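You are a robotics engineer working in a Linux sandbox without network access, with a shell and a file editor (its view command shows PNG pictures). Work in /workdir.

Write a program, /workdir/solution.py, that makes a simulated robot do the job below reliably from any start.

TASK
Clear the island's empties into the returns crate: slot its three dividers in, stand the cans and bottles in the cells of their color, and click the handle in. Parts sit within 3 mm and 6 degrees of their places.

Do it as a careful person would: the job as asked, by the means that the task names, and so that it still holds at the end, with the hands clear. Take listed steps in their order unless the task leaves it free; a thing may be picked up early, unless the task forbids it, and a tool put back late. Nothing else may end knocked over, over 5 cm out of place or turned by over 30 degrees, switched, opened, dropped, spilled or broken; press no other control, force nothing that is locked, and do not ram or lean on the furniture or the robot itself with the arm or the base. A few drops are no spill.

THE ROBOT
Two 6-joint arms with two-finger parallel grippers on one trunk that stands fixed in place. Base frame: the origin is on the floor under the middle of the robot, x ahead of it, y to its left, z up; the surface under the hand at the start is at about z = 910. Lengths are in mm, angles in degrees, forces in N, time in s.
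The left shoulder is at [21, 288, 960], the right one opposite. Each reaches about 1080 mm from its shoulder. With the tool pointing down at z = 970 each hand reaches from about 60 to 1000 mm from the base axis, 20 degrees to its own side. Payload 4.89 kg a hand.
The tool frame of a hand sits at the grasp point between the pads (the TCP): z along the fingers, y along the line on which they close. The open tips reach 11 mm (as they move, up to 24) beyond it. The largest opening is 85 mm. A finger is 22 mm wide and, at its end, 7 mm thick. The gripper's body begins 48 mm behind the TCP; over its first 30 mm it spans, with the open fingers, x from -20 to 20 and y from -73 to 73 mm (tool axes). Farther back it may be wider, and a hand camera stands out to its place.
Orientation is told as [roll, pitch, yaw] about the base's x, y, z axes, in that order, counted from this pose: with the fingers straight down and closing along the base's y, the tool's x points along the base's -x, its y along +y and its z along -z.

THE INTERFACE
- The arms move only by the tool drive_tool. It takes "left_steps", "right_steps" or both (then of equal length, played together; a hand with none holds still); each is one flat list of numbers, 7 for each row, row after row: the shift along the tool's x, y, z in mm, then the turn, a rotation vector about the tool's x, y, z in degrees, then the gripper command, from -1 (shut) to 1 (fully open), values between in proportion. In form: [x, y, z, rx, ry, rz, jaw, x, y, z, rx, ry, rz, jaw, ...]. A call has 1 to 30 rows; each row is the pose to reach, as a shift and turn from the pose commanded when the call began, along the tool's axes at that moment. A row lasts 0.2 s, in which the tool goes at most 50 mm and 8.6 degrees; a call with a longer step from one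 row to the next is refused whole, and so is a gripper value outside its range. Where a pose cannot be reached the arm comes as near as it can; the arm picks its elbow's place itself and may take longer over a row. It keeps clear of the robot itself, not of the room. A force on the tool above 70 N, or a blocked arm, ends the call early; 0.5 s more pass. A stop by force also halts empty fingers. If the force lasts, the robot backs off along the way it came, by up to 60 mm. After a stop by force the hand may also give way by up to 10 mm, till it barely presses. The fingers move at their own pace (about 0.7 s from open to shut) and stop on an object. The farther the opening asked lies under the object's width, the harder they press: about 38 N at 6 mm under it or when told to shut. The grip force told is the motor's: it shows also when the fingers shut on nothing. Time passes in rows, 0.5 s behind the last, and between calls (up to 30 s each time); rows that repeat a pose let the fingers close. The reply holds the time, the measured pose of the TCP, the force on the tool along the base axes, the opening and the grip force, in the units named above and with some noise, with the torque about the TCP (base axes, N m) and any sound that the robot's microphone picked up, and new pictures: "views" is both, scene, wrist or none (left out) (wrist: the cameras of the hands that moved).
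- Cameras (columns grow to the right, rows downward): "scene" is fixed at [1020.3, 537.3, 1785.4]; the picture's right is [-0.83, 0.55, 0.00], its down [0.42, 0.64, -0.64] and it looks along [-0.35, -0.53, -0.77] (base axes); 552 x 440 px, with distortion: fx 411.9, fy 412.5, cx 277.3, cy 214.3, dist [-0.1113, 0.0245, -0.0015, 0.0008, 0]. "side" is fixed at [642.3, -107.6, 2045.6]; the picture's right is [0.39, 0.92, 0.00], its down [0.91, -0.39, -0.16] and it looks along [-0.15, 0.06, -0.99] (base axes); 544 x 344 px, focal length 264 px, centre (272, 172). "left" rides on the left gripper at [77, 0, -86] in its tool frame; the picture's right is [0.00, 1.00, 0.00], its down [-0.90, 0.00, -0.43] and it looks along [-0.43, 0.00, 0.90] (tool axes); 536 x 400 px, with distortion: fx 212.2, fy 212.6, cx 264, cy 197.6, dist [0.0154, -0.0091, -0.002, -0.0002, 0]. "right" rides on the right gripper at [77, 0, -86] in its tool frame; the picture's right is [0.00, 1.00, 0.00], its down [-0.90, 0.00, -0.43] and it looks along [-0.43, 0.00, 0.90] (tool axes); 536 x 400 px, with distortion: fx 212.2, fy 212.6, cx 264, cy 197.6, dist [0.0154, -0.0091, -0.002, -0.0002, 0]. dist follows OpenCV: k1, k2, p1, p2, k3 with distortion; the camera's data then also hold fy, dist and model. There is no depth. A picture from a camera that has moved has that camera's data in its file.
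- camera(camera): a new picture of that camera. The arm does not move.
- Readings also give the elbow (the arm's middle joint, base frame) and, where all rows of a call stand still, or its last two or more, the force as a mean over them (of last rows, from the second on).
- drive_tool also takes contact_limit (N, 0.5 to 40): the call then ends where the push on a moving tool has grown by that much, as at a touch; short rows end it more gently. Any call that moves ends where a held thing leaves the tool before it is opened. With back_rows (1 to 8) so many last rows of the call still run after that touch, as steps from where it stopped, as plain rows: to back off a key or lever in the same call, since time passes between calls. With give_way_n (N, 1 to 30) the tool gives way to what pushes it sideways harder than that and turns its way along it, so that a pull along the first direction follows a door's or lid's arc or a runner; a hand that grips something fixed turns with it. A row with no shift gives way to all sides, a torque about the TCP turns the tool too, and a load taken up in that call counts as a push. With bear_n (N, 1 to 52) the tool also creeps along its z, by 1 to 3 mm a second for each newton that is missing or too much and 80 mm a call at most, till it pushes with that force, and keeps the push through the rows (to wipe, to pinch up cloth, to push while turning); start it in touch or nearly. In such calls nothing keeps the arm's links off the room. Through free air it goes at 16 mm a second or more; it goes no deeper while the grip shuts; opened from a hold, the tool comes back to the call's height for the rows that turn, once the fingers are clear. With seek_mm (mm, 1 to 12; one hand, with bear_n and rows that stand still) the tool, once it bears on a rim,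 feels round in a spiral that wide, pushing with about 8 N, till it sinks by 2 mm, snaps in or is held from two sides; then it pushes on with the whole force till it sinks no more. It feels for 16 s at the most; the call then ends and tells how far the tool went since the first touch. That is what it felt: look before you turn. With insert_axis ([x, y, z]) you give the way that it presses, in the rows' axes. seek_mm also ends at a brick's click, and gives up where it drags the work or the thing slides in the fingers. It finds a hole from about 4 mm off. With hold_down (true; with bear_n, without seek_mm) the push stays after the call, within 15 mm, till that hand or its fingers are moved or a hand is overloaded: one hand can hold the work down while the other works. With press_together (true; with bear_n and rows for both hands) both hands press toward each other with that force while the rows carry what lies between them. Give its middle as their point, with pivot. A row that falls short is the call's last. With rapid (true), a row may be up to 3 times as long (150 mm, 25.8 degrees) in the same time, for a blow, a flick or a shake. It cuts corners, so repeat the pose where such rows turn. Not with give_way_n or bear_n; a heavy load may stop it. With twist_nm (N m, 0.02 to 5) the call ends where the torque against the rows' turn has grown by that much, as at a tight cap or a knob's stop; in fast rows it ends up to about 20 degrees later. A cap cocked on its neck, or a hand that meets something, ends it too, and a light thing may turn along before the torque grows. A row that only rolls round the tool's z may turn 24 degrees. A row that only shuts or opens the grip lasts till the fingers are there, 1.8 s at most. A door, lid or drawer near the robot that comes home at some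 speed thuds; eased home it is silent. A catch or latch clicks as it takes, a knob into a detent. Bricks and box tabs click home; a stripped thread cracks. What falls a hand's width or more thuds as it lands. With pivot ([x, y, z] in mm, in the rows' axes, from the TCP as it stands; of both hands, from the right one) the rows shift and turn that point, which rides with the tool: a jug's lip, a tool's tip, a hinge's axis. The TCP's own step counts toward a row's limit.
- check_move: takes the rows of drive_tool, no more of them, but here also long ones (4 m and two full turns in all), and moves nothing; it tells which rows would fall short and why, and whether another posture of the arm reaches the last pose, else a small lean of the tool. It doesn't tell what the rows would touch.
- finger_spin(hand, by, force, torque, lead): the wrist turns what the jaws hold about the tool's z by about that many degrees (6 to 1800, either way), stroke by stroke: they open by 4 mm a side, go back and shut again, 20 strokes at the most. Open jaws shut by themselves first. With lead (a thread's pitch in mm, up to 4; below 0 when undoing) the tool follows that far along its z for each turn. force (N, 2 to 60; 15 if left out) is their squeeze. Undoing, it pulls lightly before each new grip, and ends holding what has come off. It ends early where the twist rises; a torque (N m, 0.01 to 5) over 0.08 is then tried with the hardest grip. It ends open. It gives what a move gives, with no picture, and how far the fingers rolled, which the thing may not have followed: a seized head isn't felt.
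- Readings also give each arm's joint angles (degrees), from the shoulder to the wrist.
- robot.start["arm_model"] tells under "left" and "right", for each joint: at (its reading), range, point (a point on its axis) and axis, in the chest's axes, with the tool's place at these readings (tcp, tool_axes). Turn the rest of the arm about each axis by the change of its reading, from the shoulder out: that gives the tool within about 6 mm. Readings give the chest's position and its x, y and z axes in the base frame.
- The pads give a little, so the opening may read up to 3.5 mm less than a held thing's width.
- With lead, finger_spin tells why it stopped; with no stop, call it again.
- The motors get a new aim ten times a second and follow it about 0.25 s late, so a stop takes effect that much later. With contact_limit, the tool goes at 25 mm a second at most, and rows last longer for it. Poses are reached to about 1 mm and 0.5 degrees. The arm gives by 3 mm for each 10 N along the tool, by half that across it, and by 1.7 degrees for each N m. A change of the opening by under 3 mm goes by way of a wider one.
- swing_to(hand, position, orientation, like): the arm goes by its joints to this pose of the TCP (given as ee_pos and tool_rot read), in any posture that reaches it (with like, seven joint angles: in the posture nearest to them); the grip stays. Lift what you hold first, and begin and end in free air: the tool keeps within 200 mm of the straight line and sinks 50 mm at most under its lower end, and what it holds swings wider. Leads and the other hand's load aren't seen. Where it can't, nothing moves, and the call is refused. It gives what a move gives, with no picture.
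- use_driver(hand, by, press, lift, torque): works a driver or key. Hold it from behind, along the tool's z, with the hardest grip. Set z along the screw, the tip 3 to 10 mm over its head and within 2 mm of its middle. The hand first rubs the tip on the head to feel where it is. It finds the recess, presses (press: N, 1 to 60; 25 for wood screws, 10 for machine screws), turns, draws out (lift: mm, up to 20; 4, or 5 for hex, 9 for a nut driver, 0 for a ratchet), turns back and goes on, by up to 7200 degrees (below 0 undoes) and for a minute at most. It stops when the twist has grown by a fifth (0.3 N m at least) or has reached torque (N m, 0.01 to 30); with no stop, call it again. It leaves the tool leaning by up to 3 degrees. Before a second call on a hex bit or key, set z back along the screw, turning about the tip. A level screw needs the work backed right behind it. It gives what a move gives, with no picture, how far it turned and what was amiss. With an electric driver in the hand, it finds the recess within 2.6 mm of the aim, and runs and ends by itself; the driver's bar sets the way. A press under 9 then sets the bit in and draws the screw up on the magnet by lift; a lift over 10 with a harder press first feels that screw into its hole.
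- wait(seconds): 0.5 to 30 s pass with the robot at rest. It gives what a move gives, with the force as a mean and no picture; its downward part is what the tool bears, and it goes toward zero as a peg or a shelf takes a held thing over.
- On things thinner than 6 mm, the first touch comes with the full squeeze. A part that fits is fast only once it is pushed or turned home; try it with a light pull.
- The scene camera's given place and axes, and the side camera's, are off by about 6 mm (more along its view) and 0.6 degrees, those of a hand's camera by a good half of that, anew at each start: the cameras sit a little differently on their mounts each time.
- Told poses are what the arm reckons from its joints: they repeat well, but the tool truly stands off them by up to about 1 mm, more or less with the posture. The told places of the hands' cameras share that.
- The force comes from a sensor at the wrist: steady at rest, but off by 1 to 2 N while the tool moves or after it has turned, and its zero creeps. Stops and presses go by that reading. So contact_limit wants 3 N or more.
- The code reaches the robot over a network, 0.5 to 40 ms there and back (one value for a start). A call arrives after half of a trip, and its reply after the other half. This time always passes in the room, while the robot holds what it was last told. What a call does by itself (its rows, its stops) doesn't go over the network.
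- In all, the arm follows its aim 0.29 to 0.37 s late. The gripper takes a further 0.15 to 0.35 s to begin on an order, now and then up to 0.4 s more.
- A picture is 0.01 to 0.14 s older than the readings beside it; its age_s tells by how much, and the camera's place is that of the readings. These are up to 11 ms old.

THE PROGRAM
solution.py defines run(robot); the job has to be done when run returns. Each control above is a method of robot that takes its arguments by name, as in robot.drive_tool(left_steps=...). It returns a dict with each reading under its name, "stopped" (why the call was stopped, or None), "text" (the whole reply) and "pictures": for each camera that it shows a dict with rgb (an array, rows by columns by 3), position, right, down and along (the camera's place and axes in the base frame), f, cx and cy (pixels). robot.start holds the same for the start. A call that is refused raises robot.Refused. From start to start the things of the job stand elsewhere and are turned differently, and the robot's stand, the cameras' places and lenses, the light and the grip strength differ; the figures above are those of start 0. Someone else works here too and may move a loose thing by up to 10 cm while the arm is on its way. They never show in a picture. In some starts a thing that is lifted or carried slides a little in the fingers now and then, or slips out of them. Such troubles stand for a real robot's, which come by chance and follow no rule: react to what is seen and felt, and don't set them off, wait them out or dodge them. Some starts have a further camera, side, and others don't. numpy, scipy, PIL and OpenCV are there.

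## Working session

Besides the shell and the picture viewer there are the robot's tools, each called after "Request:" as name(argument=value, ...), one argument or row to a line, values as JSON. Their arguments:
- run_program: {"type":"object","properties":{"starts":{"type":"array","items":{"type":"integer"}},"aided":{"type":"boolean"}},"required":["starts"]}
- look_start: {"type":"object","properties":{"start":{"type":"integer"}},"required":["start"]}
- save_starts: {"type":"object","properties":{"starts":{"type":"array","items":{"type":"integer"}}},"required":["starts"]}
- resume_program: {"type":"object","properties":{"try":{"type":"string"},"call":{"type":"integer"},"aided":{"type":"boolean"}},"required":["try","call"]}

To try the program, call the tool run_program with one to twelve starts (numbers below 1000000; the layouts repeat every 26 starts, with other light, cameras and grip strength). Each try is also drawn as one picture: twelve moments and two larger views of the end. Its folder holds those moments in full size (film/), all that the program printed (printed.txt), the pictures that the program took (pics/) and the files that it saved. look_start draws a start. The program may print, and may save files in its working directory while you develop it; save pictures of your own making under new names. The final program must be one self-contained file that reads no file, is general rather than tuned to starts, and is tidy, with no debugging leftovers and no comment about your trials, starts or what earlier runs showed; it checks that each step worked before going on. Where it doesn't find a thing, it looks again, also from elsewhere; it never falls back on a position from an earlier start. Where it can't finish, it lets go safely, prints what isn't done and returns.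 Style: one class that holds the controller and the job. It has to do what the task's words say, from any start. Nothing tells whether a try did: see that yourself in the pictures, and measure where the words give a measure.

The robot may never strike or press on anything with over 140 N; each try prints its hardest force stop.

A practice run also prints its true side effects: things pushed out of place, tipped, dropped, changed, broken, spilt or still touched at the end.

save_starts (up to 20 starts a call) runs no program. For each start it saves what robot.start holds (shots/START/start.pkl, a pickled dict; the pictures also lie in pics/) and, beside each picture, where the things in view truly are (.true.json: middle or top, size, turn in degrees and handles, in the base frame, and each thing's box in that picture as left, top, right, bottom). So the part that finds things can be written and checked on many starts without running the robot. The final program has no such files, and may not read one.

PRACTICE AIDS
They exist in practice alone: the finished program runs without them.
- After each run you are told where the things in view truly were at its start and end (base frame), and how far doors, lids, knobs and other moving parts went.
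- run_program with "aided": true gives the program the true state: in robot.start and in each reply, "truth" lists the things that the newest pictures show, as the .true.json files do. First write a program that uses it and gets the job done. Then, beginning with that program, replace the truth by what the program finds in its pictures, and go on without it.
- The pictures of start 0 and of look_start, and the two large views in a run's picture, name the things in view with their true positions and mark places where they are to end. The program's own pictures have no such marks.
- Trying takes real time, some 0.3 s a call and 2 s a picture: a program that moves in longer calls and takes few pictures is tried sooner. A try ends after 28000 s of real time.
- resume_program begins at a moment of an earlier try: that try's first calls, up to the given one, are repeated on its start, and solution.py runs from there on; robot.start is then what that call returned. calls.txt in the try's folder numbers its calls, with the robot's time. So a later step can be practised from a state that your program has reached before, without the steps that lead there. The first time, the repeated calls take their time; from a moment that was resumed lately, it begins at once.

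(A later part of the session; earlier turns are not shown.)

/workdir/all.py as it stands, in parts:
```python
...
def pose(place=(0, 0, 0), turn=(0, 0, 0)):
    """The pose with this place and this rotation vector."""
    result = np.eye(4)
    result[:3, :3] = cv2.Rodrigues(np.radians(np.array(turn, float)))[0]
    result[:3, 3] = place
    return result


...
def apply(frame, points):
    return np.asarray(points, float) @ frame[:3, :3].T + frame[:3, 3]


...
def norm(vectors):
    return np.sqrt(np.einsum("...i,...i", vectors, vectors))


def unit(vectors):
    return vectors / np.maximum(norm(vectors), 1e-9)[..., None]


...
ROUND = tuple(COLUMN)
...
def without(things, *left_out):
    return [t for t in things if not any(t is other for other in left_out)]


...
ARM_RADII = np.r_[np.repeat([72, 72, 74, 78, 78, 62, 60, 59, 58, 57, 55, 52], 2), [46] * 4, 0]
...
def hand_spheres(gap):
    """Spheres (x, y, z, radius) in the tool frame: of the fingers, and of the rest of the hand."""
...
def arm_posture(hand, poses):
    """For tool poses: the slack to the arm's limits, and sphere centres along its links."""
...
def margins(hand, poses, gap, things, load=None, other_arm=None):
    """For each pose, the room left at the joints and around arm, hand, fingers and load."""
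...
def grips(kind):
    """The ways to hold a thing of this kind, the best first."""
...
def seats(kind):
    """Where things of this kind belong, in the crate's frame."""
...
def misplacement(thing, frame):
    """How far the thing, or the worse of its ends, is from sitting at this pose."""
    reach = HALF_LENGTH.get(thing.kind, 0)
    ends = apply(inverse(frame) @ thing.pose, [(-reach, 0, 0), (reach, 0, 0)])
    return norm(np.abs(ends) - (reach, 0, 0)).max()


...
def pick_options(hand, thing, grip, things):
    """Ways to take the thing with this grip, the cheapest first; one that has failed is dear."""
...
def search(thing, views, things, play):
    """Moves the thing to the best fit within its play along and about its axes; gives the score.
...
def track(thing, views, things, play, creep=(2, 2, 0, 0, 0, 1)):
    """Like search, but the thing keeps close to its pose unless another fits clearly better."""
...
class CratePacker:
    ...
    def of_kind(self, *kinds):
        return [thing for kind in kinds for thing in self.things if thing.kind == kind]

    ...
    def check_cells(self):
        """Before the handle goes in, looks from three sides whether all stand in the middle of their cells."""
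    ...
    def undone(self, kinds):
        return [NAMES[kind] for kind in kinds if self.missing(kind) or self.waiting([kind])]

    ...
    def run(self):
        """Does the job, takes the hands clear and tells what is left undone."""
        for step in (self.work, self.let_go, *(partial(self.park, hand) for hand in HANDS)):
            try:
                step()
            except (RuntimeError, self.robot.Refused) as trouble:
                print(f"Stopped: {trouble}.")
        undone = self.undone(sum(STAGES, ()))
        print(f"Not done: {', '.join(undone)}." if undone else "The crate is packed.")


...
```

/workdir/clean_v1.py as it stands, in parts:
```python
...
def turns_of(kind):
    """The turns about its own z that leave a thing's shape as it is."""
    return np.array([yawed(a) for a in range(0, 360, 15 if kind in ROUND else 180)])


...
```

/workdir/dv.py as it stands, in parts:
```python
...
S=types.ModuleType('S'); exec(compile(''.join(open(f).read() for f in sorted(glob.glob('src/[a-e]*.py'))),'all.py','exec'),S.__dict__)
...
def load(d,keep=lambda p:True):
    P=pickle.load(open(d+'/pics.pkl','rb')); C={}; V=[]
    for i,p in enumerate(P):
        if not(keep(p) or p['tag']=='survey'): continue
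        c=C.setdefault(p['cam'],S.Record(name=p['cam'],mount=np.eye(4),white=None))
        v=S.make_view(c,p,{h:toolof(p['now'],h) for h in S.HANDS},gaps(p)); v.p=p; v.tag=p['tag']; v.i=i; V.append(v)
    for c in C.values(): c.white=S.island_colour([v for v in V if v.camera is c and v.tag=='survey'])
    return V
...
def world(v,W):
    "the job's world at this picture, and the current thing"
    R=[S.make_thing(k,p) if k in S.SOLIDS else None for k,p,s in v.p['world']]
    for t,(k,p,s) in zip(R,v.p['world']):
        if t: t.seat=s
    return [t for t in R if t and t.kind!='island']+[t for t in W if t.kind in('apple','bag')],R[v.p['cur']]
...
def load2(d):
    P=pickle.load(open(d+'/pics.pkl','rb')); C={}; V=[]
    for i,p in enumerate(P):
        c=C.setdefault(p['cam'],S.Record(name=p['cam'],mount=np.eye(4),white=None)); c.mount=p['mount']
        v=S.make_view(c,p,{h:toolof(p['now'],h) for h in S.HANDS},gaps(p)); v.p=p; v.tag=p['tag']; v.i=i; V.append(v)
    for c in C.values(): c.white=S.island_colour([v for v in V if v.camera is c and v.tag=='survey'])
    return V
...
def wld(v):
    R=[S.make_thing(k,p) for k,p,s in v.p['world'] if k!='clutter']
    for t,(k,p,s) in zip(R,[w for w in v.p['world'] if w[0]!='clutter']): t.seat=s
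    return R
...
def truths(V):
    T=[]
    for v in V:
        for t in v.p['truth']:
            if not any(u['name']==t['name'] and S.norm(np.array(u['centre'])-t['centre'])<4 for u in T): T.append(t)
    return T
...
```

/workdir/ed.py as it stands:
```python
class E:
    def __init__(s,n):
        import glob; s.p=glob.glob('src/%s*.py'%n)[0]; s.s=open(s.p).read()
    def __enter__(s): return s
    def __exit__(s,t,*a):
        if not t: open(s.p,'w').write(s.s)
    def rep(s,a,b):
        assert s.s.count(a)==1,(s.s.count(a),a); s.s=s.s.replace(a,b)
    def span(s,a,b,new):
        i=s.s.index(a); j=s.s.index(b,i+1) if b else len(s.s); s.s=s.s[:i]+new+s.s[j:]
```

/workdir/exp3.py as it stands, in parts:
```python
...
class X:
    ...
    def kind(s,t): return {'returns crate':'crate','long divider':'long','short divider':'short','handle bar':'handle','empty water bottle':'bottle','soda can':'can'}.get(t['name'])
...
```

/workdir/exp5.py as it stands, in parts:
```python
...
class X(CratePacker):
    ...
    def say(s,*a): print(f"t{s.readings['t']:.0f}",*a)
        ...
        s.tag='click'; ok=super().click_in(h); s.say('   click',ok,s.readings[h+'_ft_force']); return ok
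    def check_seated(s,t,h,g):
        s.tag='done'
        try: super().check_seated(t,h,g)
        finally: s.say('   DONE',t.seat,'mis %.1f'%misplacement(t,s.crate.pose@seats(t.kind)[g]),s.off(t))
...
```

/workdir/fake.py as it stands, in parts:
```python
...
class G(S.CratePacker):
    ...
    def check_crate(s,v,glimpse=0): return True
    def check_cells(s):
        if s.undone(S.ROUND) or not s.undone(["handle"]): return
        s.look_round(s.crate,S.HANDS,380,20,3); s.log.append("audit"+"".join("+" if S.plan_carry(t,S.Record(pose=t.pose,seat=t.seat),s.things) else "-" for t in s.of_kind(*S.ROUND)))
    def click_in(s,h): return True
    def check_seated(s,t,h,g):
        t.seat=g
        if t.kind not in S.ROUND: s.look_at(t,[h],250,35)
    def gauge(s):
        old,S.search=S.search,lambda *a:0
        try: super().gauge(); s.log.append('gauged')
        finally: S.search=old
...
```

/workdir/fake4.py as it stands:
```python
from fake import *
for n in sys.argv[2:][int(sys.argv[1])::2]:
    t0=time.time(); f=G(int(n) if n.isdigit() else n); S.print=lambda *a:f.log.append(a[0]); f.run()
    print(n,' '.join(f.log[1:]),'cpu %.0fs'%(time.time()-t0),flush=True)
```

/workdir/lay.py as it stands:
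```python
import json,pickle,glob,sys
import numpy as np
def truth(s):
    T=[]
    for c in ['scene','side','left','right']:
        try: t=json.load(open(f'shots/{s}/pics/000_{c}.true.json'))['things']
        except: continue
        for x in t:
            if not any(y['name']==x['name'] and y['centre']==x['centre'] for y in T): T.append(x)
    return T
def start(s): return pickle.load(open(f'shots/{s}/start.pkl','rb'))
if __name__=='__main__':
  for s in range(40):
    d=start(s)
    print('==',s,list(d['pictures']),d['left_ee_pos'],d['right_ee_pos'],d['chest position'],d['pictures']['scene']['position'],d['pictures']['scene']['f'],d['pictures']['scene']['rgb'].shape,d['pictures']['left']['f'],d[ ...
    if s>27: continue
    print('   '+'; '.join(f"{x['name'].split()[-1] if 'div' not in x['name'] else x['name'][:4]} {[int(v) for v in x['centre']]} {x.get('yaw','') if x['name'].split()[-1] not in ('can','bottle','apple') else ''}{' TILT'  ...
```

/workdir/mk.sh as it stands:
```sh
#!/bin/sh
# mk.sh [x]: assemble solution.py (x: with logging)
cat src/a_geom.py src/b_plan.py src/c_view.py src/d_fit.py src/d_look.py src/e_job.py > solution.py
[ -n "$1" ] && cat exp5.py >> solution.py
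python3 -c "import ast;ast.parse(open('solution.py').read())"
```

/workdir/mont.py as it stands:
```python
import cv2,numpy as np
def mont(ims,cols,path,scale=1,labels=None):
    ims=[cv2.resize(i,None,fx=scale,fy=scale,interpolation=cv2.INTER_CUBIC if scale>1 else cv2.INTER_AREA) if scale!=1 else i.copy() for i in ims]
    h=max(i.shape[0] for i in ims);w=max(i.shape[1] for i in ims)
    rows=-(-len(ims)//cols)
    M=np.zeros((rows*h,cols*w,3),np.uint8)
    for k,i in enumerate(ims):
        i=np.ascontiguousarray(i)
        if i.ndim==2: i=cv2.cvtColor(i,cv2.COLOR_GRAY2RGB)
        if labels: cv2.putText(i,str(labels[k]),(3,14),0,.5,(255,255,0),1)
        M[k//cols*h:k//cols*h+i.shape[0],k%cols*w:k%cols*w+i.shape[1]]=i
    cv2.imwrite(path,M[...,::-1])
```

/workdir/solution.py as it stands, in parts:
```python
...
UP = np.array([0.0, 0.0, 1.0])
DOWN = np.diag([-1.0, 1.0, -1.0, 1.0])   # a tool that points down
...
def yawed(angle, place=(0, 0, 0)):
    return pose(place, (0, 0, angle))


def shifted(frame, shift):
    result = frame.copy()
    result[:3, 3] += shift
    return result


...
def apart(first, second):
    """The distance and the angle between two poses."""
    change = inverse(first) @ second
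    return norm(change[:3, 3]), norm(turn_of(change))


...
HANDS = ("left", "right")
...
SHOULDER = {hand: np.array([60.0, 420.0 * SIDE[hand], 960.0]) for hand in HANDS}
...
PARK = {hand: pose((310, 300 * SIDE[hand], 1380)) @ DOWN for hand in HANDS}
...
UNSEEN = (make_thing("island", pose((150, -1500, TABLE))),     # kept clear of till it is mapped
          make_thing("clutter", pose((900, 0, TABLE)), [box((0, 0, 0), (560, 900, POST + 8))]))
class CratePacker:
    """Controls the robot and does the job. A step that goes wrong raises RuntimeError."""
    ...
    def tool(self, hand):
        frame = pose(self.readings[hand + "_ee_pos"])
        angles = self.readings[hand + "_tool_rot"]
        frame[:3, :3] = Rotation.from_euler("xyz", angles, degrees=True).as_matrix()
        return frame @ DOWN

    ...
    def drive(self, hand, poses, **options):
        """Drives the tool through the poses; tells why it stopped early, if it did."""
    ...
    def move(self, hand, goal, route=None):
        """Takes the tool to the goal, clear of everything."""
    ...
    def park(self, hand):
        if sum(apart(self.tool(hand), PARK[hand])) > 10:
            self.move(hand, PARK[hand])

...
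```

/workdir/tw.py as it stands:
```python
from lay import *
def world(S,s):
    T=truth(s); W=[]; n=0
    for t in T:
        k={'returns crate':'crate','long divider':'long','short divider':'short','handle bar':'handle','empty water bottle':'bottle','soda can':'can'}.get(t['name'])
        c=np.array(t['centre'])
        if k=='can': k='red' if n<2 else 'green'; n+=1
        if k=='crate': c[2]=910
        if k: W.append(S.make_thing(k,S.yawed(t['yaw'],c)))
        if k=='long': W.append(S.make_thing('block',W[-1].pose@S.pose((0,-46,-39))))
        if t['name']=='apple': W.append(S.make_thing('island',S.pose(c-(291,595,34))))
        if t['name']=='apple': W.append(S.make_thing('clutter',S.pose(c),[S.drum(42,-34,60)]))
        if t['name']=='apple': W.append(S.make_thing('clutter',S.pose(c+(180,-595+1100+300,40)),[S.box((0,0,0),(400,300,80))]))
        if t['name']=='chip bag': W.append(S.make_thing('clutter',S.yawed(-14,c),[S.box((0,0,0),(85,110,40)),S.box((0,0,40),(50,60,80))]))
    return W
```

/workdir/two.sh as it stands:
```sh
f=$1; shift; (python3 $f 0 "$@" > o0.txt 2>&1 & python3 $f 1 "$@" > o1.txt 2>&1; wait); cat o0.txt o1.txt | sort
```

```bash
cd /workdir && cat > n12.py <<'E'
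from dv import *
import tw
O=pickle.load(open('runs/021_start128/o.pkl','rb')); R=[]
for h,T,t in O:
    sl,arm=S.arm_posture(h,T[None]); a=arm[0]; f,b=S.hand_spheres(85); b=np.r_[b,f]
    d=S.cdist(S.apply(T,b[:,:3]),a[10:24])-b[:,3:]-S.ARM_RADII[10:24]
    R.append((round(d.min()),*map(int,np.unravel_index(d.argmin(),d.shape)),'body' in t))
print(sorted(R)[:22])
for n in (10,15): print([(t.kind,t.pose[:2,3]) for t in tw.world(S,n) if t.kind in('green','island')])
E
python3 n12.py; cat o0.txt o1.txt | sort -n | sed 's/The crate is packed./OK/' | cut -c1-260 | tail -7
```

```text
[(-35, 9, 12, False), (-27, 10, 12, False), (-23, 9, 12, False), (-22, 10, 12, False), (-21, 9, 12, False), (-19, 10, 12, False), (-13, 9, 12, False), (-12, 10, 12, False), (-11, 10, 12, False), (-9, 10, 12, False), (-5, 9, 12, False), (-5, 10, 12, False), (-1, 10, 12, False), (-1, 10, 12, False), (1, 36, 12, True), (2, 9, 12, False), (8, 10, 12, False), (9, 10, 13, False), (9, 17, 13, False), (9, 17, 13, False), (12, 15, 13, False), (13, 10, 12, False)]
[('green', array([ 448., -127.])), ('green', array([468., 549.])), ('island', array([ 170., -404.]))]
[('green', array([455., 117.])), ('green', array([633., 639.])), ('island', array([ 170., -354.]))]
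13 lon:l-10(14) sho:l+0(17) sho:l-10(13) gre:l+0(2) gre:l-30(7) red:l+15(15) red:l+30(29) bot:l+0(1) bot:l+0(1) audit++++++ han:r-30(14) OK cpu 67s
14 lon:l-10(12) sho:l+0(19) sho:r-10(14) gre:l+0(2) gre:l+0(2) red:l+15(16) red:r+60(62)->[450.  60.] red:l+30(29) bot:l-15(2) bot:l-30(4) audit++++++ han:r-40(18) OK cpu 100s
15 lon:l-10(12) sho:l+0(18) sho:r-10(13) gre:l+0(3) red:l-30(26) bot:l+0(1) red:l+30(12) bot:l-15(2) RECOVER RECOVER RECOVER Stopped: a green can isn't to be found or to be reached. Not done: green can, handle. cpu 82s
16 lon:r-10(12) sho:r+0(17) sho:r+0(13) gre:l+0(3) gre:l-15(4) red:l+15(15) red:l+30(29) bot:l-15(2) bot:l+0(1) audit++++++ han:r+0c-12(73)->[ 780. -390.] han:r-20(14) OK cpu 93s
17 lon:r-10(13) sho:l+0(17) sho:r+0(13) gre:l+0(3) gre:l-15(3) red:l+15(15) red:r+15(29) bot:l+0(1) bot:l+0(1) audit++++++ han:r-20(14) OK cpu 141s
18 lon:r-10(12) sho:r+0(17) sho:r+0(13) gre:l+0(2) gre:r+0(2) red:l+15(15) red:l+30(29) bot:l-15(2) bot:l+0(1) audit++++++ han:r-20(12) OK cpu 110s
20 lon:r-10(13) sho:r-10(17) sho:r+0(13) gre:l+0(2) gre:l+0(3) red:l+30(17) red:r+30(30) bot:l-15(2) bot:l-15(2) audit++++++ han:r-30(15) OK cpu 119s
```

```bash
cd /workdir && pkill -f fake4.py; python3 - <<'E'
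import sys; sys.path.insert(0,'.')
from ed import E
with E('a') as e:
    e.rep('''    slack = np.stack([812 - span, 3 * (171 - roll),
                      np.min([span - 200, radial - 190, 3 * (162 - bend), 5 * (bend - 35)], 0)], 1)''',
'''    bend = np.minimum(bend - 19 * np.sin(np.radians(roll)) ** 2, 180 - bend)  # knuckles meet the forearm
    slack = np.stack([812 - span, 3 * (171 - roll),
                      np.min([span - 200, radial - 190, 3 * (bend - 18)], 0)], 1)''')
E
sed -i 's/s.log.append("audit"+.*/s.log.append("audit")/' fake.py
time sh two.sh fake4.py 10 15 22 21 24 23 128_020040 25 | sort -n | sed 's/The crate is packed./OK/' | cut -c1-260
```

```text
10 lon:l-10(12) sho:l+0(17) sho:l+0(13) gre:l+0(2) red:l+15(16) red:r-45(10) bot:l+0(1) bot:l+0(1) RECOVER RECOVER RECOVER Stopped: a green can isn't to be found or to be reached. Not done: green can, handle. cpu 55s
15 lon:l-10(12) sho:l+0(18) sho:r-10(13) gre:l+0(3) red:l-30(26) bot:l+0(1) red:l+30(12) bot:l-15(2) RECOVER RECOVER RECOVER Stopped: a green can isn't to be found or to be reached. Not done: green can, handle. cpu 81s
21 lon:l-10(12) sho:r+0(17) sho:r-10(13) gre:l+0(2) gre:l-15(3) red:l+30(15) red:l+30(32) bot:l+0(1) bot:l-15(2) audit han:r-20(13) OK cpu 88s
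22 lon:r-10(17) sho:r-30(42) sho:r-10(13) gre:l-15(3) gre:r-15(12) red:l+15(21) bot:r-45(6) red:r-45(40)->[ 540. -330.] red:l+15(30) bot:l-30(4) audit han:r-30(15) OK cpu 103s
23 lon:r-10(13) sho:r-10(18) sho:r+0(13) gre:l+0(2) gre:l-15(3) red:l+15(15) red:r-30(39)->[390.  30.] red:l+30(29) bot:l+0(1) bot:l-30(4) audit han:l-20(12) OK cpu 105s
24 lon:r-10(12) sho:r+0(17) sho:r+0(13) gre:l+0(2) gre:l+0(7) red:l+30(15) red:l+30(38) bot:l+0(1) bot:l-15(2) audit han:r-30(14) OK cpu 118s
25 lon:r-10(12) sho:r+0(17) sho:r+0(13) gre:l+0(2) gre:r+0(2) red:l+15(15) red:r+30(31) bot:l-15(2) bot:l-15(2) audit han:r-20(14) OK cpu 114s
128_020040 gre:l-15(4) gre:r+45(19) red:l+30(15) red:r+30(30) bot:l+0(1) bot:l-15(2) audit han:r-30(14) OK cpu 83s
real	6m28.227s
user	12m9.187s
sys	0m1.139s
```

```bash
cd /workdir && cat > n12.py <<'E'
from dv import *
import tw
O=types.ModuleType('O'); exec(''.join(open(f).read() for f in sorted(glob.glob('src_bak4/[a-e]*.py'))),O.__dict__)
for M in (O,S):
  for n in (10,15):
    W=tw.world(M,n); t=[t for t in W if t.kind=='green'][1]
    for g in M.grips('green'):
        for h in M.HANDS:
            for p in M.pick_options(h,t,g,W)[:3]:
                T=p.tools[2]; sl,arm=M.arm_posture(h,T[None]); a=arm[0]; inward=S.unit(a[1]-a[0])
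                print(M.__name__,n,h,round(np.degrees(np.arcsin(g.pose[0,2]))),round(p.cost),'bend',round(np.degrees(np.arccos(-T[:3,2]@inward))),'roll',round(171-sl[0,1]/3),M.margins(h,p.tools,g.opening,M.without(W,t)).min(0).round())
E
python3 n12.py; ls -d runs/*start10 runs/*start15 runs/*start36 runs/*start41 runs/*start114 runs/*start119 runs/*start62 2>/dev/null
```

```text
runs/008_start10
runs/008_start15
runs/009_start10
runs/009_start15
runs/011_start10
runs/011_start15
runs/012_start10
runs/012_start15
```

```bash
cd /workdir && cat tw.py; cat > n12.py <<'E'
from dv import *
import tw
for n in (10,15):
    W=tw.world(S,n); t=[t for t in W if t.kind=='green'][1]; print([(t.kind,t.pose[:2,3]) for t in W if t.kind not in S.SKIN])
    R=[]
    for g in S.grips('green'):
        for k,T in enumerate(t.pose@S.turns_of('green')@g.pose):
            m=S.margins('left',[T@S.APPROACH,T],g.opening,S.without(W,t)).min(0); R.append((m.min(),k,round(np.degrees(np.arcsin(g.pose[0,2]))),m.round()))
    for r in sorted(R,key=lambda r:-r[0])[:3]: print(r)
E
python3 n12.py; grep -a 'TAKE green\|stock\|EVENT' runs/012_start1[05]/printed.txt | cut -c1-200; grep -n "corner\|\"island\":" src_bak*/a_geom.py clean_v1.py
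```

```text
from lay import *
def world(S,s):
    T=truth(s); W=[]; n=0
    for t in T:
        k={'returns crate':'crate','long divider':'long','short divider':'short','handle bar':'handle','empty water bottle':'bottle','soda can':'can'}.get(t['name'])
        c=np.array(t['centre'])
        if k=='can': k='red' if n<2 else 'green'; n+=1
        if k=='crate': c[2]=910
        if k: W.append(S.make_thing(k,S.yawed(t['yaw'],c)))
        if k=='long': W.append(S.make_thing('block',W[-1].pose@S.pose((0,-46,-39))))
        if t['name']=='apple': W.append(S.make_thing('island',S.pose(c-(291,595,34))))
        if t['name']=='apple': W.append(S.make_thing('clutter',S.pose(c),[S.drum(42,-34,60)]))
        if t['name']=='apple': W.append(S.make_thing('clutter',S.pose(c+(180,-595+1100+300,40)),[S.box((0,0,0),(400,300,80))]))
        if t['name']=='chip bag': W.append(S.make_thing('clutter',S.yawed(-14,c),[S.box((0,0,0),(85,110,40)),S.box((0,0,40),(50,60,80))]))
    return W
[('island', array([ 170., -404.])), ('clutter', array([461., 191.])), ('clutter', array([641., 996.])), ('clutter', array([455., 375.]))]
(np.float64(-0.25506847871810123), 22, -60, array([208., 425.,  81., 271.,  -0.,  17.,   7.]))
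(np.float64(-1.880951274033123), 21, -45, array([282., 347.,  59., 291.,  -2.,  22.,  13.]))
(np.float64(-1.8809512740331797), 9, 45, array([282., 127.,  59., 291.,  -2.,  10.,  13.]))
[('clutter', array([455., 425.])), ('island', array([ 170., -354.])), ('clutter', array([461., 241.])), ('clutter', array([ 641., 1046.]))]
(np.float64(-0.2700561286434606), 3, -60, array([445.,  -0., 139.]))
(np.float64(-1.4124936544925788), 1, -75, array([484.,  -1.,  77.]))
(np.float64(-3.0026800675889547), 3, 30, array([ 73.,  -3., 202.]))
runs/012_start10/printed.txt:t103 stock isl(160,-405) cra(769,213) blo(641,-110) lon(596,-100) sho(664,-116) sho(630,-107) red(769,398) red(921,-72) gre(447,-126) gre(468,548) bot(562,118) bot(303,131
runs/012_start10/printed.txt:t171    l hover EVENT touch None   err [-1.2  0.5  2.9] at [768.  212.8 978.3] F [0.2, 1.0, 0.8] gap 4.8 29.7
runs/012_start10/printed.txt:t282 TAKE green left tilt 0 x 0 cant 0 cost 2 seat 0 cpu 48
runs/012_start10/printed.txt:t326 TAKE green left tilt -60 x 0 cant 0 cost 37 seat None cpu 55
runs/012_start10/printed.txt:t362 TAKE green left tilt 0 x 0 cant 0 cost 2 seat 1 cpu 58
runs/012_start10/printed.txt:t681    l hover EVENT touch None   err [-1.  -0.   3.6] at [ 763.8  211.5 1138.6] F [-2.6, 1.1, 0.4] gap 12.0 31.5
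runs/012_start10/printed.txt:t684    l click EVENT None snap   err [-0.9  0.1  5.9] at [ 762.9  211.6 1137.5] F [-5.8, 1.2, 10.7] gap 12.0 32.0
runs/012_start15/printed.txt:t81 stock isl(165,-355) cra(640,210) blo(622,-42) lon(581,-63) sho(612,-48) sho(643,-31) red(841,278) red(657,491) gre(455,116) gre(633,637) bot(243,242) bot(823,108) han(
runs/012_start15/printed.txt:t301 TAKE green left tilt 0 x 0 cant 0 cost 2 seat 0 cpu 58
runs/012_start15/printed.txt:t732 stock isl(165,-355) cra(636,212) blo(622,-42) lon(636,212) sho(640,251) sho(633,172) red(590,137) red(668,129) gre(676,208) gre(632,637) bot(604,294) bot(683,287) han
runs/012_start15/printed.txt:t819 stock isl(165,-355) cra(636,212) blo(622,-42) lon(636,212) sho(640,251) sho(633,172) red(590,137) red(668,129) gre(676,208) gre(632,637) bot(604,294) bot(683,287) han
runs/012_start15/printed.txt:t831 TAKE green left tilt -75 x 0 cant 0 cost 61 seat None cpu 308
runs/012_start15/printed.txt:t873 TAKE green left tilt 0 x 0 cant 0 cost 12 seat 1 cpu 311
runs/012_start15/printed.txt:t948    r click EVENT None snap   err [-0.5 -1.   6.2] at [ 635.5  198.  1135.3] F [-2.9, -2.5, 8.7] gap 12.1 41.4
src_bak1/a_geom.py:135:    "island": [box((465, 1500, -450.5), (465, 1500, 450))],
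src_bak1/a_geom.py:276:    centres += [47 * ahead + 235 * inward - 60 * UP]  # the shoulder's corner, below the island's top
src_bak1/a_geom.py:367:    """Random states around both ends of a route, for ways out of a tight corner."""
src_bak2/a_geom.py:135:    "island": [box((465, 1500, -450.5), (465, 1500, 450))],
src_bak2/a_geom.py:276:    centres += [47 * ahead + 235 * inward - 60 * UP]  # the shoulder's corner, below the island's top
src_bak2/a_geom.py:367:    """Random states around both ends of a route, for ways out of a tight corner."""
src_bak3/a_geom.py:135:    "island": [box((465, 1500, -450.5), (465, 1500, 450))],
src_bak3/a_geom.py:277:    centres += [47 * ahead + 235 * inward - 60 * UP]  # the shoulder's corner, below the island's top
src_bak3/a_geom.py:368:    """Random states around both ends of a route, for ways out of a tight corner."""
src_bak4/a_geom.py:136:    "island": [box((465, 1500, -450.5), (465, 1500, 450))],
src_bak4/a_geom.py:279:    centres += [47 * ahead + 235 * inward - 60 * UP]  # the shoulder's corner, below the island's top
src_bak4/a_geom.py:370:    """Random states around both ends of a route, for ways out of a tight corner."""
clean_v1.py:135:    "island": [box((465, 1500, -450.5), (465, 1500, 450))],
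clean_v1.py:276:    centres += [47 * ahead + 235 * inward - 60 * UP]  # the shoulder's corner, below the island's top
clean_v1.py:367:    """Random states around both ends of a route, for ways out of a tight corner."""
```

```bash
cd /workdir && cat > n12.py <<'E'
from dv import *
import tw
if sys.argv[1]=='0': print('all',[(n,*[t for t in tw.world(S,n) if t.kind=='island'][0].pose[:2,3].astype(int).tolist()) for n in range(26)])
for d in sorted(glob.glob('runs/01[46]_*')+glob.glob('runs/020_*'))[int(sys.argv[1])::2]:
    V=load2(d); U=[v for v in V if v.tag in('survey','cal') and v.tool is not None]; W=wld(V[len(U)+3]); isl=[t for t in W if t.kind=='island'][0]
    a=[t for t in truths(U) if t['name']=='apple']
    if not a: continue
    tr=np.array(a[0]['centre'][:2])-(291,595); b=isl.pose[:2,3]-tr; t0=time.time()
    sc=S.search(isl,U,[],(20,20,0,0,0,0))
    print(d[5:],tr,b,isl.pose[:2,3]-tr,round(sc,2),round(time.time()-t0,1))
E
sh two.sh n12.py; grep -a -h "blocked" runs/0*/printed.txt | cut -c1-330 | head -8
```

```text
                                                                                           ~^^^^^^^^^^
    V=load2(d); U=[v for v in V if v.tag in('survey','cal') and v.tool is not None]; W=wld(V[len(U)+3]); isl=[t for t in W if t.kind=='island'][0]
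  File "/workdir/n12.py", line 5, in <module>
014_start100 [ 270. -554.] [0. 4.] [-1.67  5.89] 0.42 1.0
014_start101 [ 220. -454.] [-5. -6.] [-1.91  3.82] 0.47 1.0
014_start102 [ 220. -454.] [0. 4.] [-0.32  4.6 ] 0.48 0.9
014_start103 [ 220. -554.] [-5. -1.] [-0.18  7.49] 0.49 0.9
014_start104 [ 220. -504.] [ 0. -1.] [-0.4  5.2] 0.47 0.9
014_start105 [ 170. -404.] [-5. -1.] [-1.76  6.41] 0.47 0.9
014_start106 [ 170. -404.] [-5.  4.] [-1.6   3.96] 0.46 0.9
014_start108 [ 220. -454.] [-10.   4.] [-1.34  5.33] 0.49 0.9
014_start19 [ 320. -353.] [-5. -2.] [-0.3   3.72] 0.46 0.9
016_start101 [ 220. -454.] [-5. -6.] [-1.85  3.86] 0.5 0.9
016_start107 [ 270. -404.] [ 0. -1.] [-1.26  4.95] 0.44 0.9
016_start110 [ 270. -503.] [0. 3.] [-3.39  5.46] 0.45 0.9
016_start113 [ 270. -554.] [-5. -1.] [-1.62  4.57] 0.42 0.9
020_start120 [ 220. -503.] [-10.  -2.] [-0.88  3.32] 0.48 0.9
020_start122 [ 220. -553.] [-5.  3.] [-2.4   5.62] 0.48 0.9
020_start125 [ 170. -404.] [0. 4.] [-3.22  4.62] 0.5 0.9
020_start128 [ 220. -454.] [-5.  4.] [0.95 3.53] 0.5 0.9
IndexError: list index out of range
Traceback (most recent call last):
all [(0, 220, -504), (1, 170, -404), (2, 170, -404), (3, 270, -404), (4, 220, -454), (5, 220, -454), (6, 270, -503), (7, 220, -454), (8, 270, -504), (9, 270, -554), (10, 170, -404), (11, 220, -554), (12, 220, -454), (13, 170, -354), (14, 270, -404), (15, 170, -354), (16, 220, -504), (17, 170, -404), (18, 220, -554), (19, 320, -353), (20, 270, -454), (21, 170, -404), (22, 270, -553), (23, 220, -453), (24, 220, -454), (25, 220, -554)]
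  t2.4 l  err [  45.2 -127.6  -44.1] [-0.2  0.  -0.5] F [0.5, 0.1, 0.6] [-0.02, 0.09, 0.01] gap 85.3 0.0 {'the left upper arm leant on something, up to 50 N': '', 'stopped in row 6 (left hand)': 'the arm was blocked (upper arm on something outside); the commanded pose is now the measured one'}
  t44.7 l  err [  44.6 -127.2  -43.8] [-0.2  0.  -0.4] F [0.1, -0.2, 0.4] [0.03, 0.02, 0.0] gap 85.3 0.2 {'the left upper arm leant on something, up to 83 N': '', 'stopped in row 2 (left hand)': 'the arm was blocked (upper arm on something outside); the commanded pose is now the measured one'}
  t81.9 l  err [  44.8 -128.8  -44.5] [-0.2  0.1 -0.4] F [0.5, 0.8, 0.0] [-0.13, 0.07, 0.01] gap 85.3 0.1 {'the left upper arm leant on something, up to 77 N': '', 'stopped in row 2 (left hand)': 'the arm was blocked (upper arm on something outside); the commanded pose is now the measured one'}
  t132.0 r  err [ -2.4 142.1 -34.8] [ 0.7 -0.4  0. ] F [0.9, -3.4, 1.2] [0.38, 0.13, 0.03] gap 16.8 0.1 {'the right upper arm leant on something, up to 60 N': '', 'stopped in row 11 (right hand)': 'the arm was blocked (upper arm on something outside); the commanded pose is now the measured one'}
  t135.5 l  err [ 0.3 -0.1  0. ] [ 0. -0.  0.] F [0.5, 0.3, 0.2] [-0.04, 0.08, 0.0] gap 85.3 0.1 {'the right upper arm leant on something, up to 72 N': '', 'stopped in row 2 (right hand)': 'the arm was blocked (upper arm on something outside); the commanded pose is now the measured one'}
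  t136.5 l  err [ 39.7 380.6 152. ] [ -0.2   0.2 140.7] F [0.2, 0.0, -0.1] [0.01, 0.04, 0.01] gap 85.3 0.1 {'the right upper arm leant on something, up to 75 N': '', 'stopped in row 3 (right hand)': 'the arm was blocked (upper arm on something outside); the commanded pose is now the measured one'}
  t137.6 l  err [ 36.1 354.7 168.9] [ -0.2   0.2 131.4] F [0.3, 0.1, -0.8] [0.0, 0.02, -0.02] gap 85.3 0.1 {'the right upper arm leant on something, up to 71 N': '', 'stopped in row 3 (right hand)': 'the arm was blocked (upper arm on something outside); the commanded pose is now the measured one'}
  t139.9 r  err [ -3.2 143.1 -32.7] [ 0.6 -0.7  0. ] F [0.4, -3.6, 1.0] [0.42, 0.07, 0.03] gap 16.8 0.0 {'the right upper arm leant on something, up to 109 N': '', 'stopped in row 2 (right hand)': 'the arm was blocked (upper arm on something outside); the commanded pose is now the measured one'}
```

```bash
cd /workdir && cat > exp8.py <<'E'

def run(robot):
    x=CratePacker(robot); x.things=[UNSEEN[1]]; h='left'
    np.set_printoptions(suppress=True,precision=1,linewidth=200)
    for k in HANDS: x.park(k)
    x.drive(h,[PARK[h]@yawed(-7.5*k) for k in range(1,16)])
    print(x.drive(h,[PARK[h]@yawed(-112.5+7.5*k) for k in range(1,31)]),x.readings['left_joint angles'])
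    x.park(h); x.things=[]
    for r,z in ((330,1085),(480,1085),(620,1085),(700,1085),(450,1350)):
        def at(a): return yawed(a,SHOULDER[h]*(1,1,0))@pose((r,-134,z))@DOWN
        x.move(h,shifted(at(8),(1250-z)*UP)); x.drive(h,[at(8)]*3); x.drive(h,[at(a) for a in (9,10,11,12,13)])
        for a in np.arange(13,24,.4):
            st=x.drive(h,[at(a)]*2); j=x.readings['left_joint angles']
            if st or 'leant' in x.readings['text'] or sum(apart(x.tool(h),at(a)))>4:
                print(r,z,a,j,arm_posture(h,x.tool(h)[None])[1][0,-1],x.readings['text'][:100]); break
        x.aim[h]=x.tool(h); x.drive(h,[at(8)]*2); x.drive(h,[shifted(at(8),(1250-z)*UP)]*2)
E
./mk.sh; cat exp8.py >> solution.py
```

```text
(no output)
```

Request:
run_program(
  starts=[15],
  aided=true,
)

```text
start 15: the program ran to its end; ended at 131 s after 92 calls; force stops 0; side effects: none; picture: runs/022_start15/film.png
truly, at the start (base frame, mm): returns crate middle [639.0, 211.0, 1018.0], turned 85.0 degrees; long divider middle [581.0, -64.0, 949.0], turned 118.0 degrees; short divider middle [642.0, -31.0, 949.0], turned 118.0 degrees; short divider middle [612.0, -47.0, 949.0], turned 118.0 degrees; soda can middle [841.0, 279.0, 971.0], turned -46.0 degrees; soda can middle [658.0, 494.0, 971.0], turned -95.0 degrees; soda can middle [455.0, 117.0, 971.0], turned 163.0 degrees; soda can middle [633.0, 639.0, 971.0], turned -180.0 degrees; empty water bottle middle [243.0, 243.0, 1010.0], turned 7.0 degrees; empty water bottle middle [823.0, 108.0, 1010.0], turned 81.0 degrees; handle bar middle [924.0, -2.0, 919.0], turned -94.0 degrees; chip bag middle [455.0, 425.0, 945.0]; apple middle [461.0, 241.0, 944.0], turned 120.0 degrees; bottle cap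 middle [823.0, 108.0, 1108.0], turned 81.0 degrees; slotted block middle [622.0, -42.0, 922.0], turned 118.0 degrees; bottle cap middle [243.0, 243.0, 1108.0], turned 7.0 degrees
truly, at the end (base frame, mm): returns crate middle [639.0, 211.0, 1018.0], turned 85.0 degrees; long divider middle [581.0, -64.0, 949.0], turned 118.0 degrees; short divider middle [642.0, -31.0, 949.0], turned 118.0 degrees; short divider middle [612.0, -47.0, 949.0], turned 118.0 degrees; soda can middle [841.0, 279.0, 971.0], turned -46.0 degrees; soda can middle [658.0, 494.0, 971.0], turned -95.0 degrees; soda can middle [455.0, 117.0, 971.0], turned 163.0 degrees; soda can middle [633.0, 639.0, 971.0], turned -180.0 degrees; empty water bottle middle [243.0, 243.0, 1010.0], turned 7.0 degrees; empty water bottle middle [823.0, 108.0, 1010.0], turned 81.0 degrees; handle bar middle [924.0, -2.0, 919.0], turned -94.0 degrees; chip bag middle [455.0, 425.0, 945.0]; apple middle [461.0, 241.0, 944.0], turned 120.0 degrees; bottle cap middle [243.0, 243.0, 1108.0], turned 7.0 degrees; bottle cap middle [823.0, 108.0, 1108.0], turned 81.0 degrees
truly, parts that move: tongs arm turns from 0 (shut) to 8 (open) degrees: -0 at the start, -0 to -0 on the way, -0 at the end
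None [-3.3, -20.2, 0.0, 68.0, 47.6, 90.0, -116.0]
330 1085 16.200000000000003 [-16.4, -22.4, 0.0, 116.2, 93.7, 89.7, -0.6] [171.3 207.8 900. ] t: 36.1
left_ee_pos: [412.7, 382.6, 1085.6]
left_tool_rot: [-0.3, 0.0, 15.8]
left_ft_force: [-0.2, 0
480 1085 17.000000000000004 [-17.0, -0.9, 0.0, 99.5, 98.6, 90.2, 0.5] [173.8 209.1 900. ] t: 56.7
left_ee_pos: [558.6, 433.5, 1084.7]
left_tool_rot: [0.2, -0.1, 17.5]
left_ft_force: [-0.5, -
620 1085 18.200000000000003 [-18.2, 17.9, 0.0, 77.7, 95.4, 89.8, -0.4] [178.2 211.5 900. ] t: 80.4
left_ee_pos: [690.5, 485.8, 1084.8]
left_tool_rot: [-0.2, 0.1, 17.8]
left_ft_force: [-0.6, 0
700 1085 19.000000000000007 [-19.0, 29.5, 0.0, 61.0, 90.3, 90.3, 0.3] [180.8 213.  900. ] t: 106.2
left_ee_pos: [765.4, 521.9, 1084.7]
left_tool_rot: [0.3, 0.1, 19.2]
left_ft_force: [-0.4, 0
450 1350 17.400000000000006 [-17.4, 2.1, 0.0, 56.1, 58.4, 89.8, 0.2] [174.8 209.6 900. ] t: 128.6
left_ee_pos: [528.5, 424.7, 1350.4]
left_tool_rot: [-0.2, -0.3, 17.5]
left_ft_force: [-0.4,
```

```bash
cd /workdir && python3 - <<'E'
import sys; sys.path.insert(0,'.')
from ed import E
with E('a') as e:
    e.rep('''    centres += [47 * ahead + 235 * inward - 60 * UP]  # the shoulder's corner, below the island's top
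''','''    centres += [44 * ahead + 235 * inward - 60 * UP - elbow / 33]  # the shoulder's corner, by the island
''')
with E('e') as e:
    e.rep('''        self.things = known
''','''        track(known[0], views, [], (20, 20, 0, 0, 0, 0))
        self.things = known
''')
E
sed -i 's/c-(291,595,34)/c-(293,595,34)/' tw.py
time sh two.sh fake4.py 10 15 | sort -n | sed 's/The crate is packed./OK/' | cut -c1-260
python3 - <<'E'
s=open('/workdir/exp5.py').read()
s=s.replace('''    def check_seated(''','''    def check_cells(s):
        if s.undone(ROUND) or not s.undone(['handle']): return
        s.tag='audit'; super().check_cells(); c=[t for t in s.truth if t['name']=='returns crate']; R=[]
        for t in s.of_kind(*ROUND):
            g=min((s.crate.pose@q for q in seats(t.kind)),key=lambda f:apart(f,t.pose)[0]); e=0
            if c: u=min(s.truth,key=lambda u:norm(u['centre']-t.pose[:3,3])); e=norm(t.pose[:2,3]-s.crate.pose[:2,3]-u['centre'][:2]+c[0]['centre'][:2])
            R.append('%s%s %.1f(e%.1f)'%(t.kind[:3],t.seat,misplacement(t,g),e))
        s.say('AUDIT',*R)
    def nudge(s,g): s.say('   NUDGE',g.pose[:3,3]-s.hold.home[:3,3]); super().nudge(g)
    def check_seated(''')
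open('/workdir/exp5.py','w').write(s)
E
./mk.sh x
```

```text
10 lon:l-10(12) sho:l+0(17) sho:l+0(13) gre:l+0(2) gre:l-45(46) red:l+15(15) red:r-30(39)->[ 540. -300.] red:l+15(29) bot:l+0(1) bot:l+0(1) audit han:l+10(16) OK cpu 58s
15 lon:l-10(12) sho:l+0(18) sho:r-10(13) gre:l+0(3) red:l-30(26) bot:l+0(1) gre:l-75(36)->[660. 600.] gre:l-45(17) red:l+15(29) bot:l-15(2) audit han:r-40(21) OK cpu 78s
real	1m18.680s
user	2m15.953s
sys	0m0.534s
```

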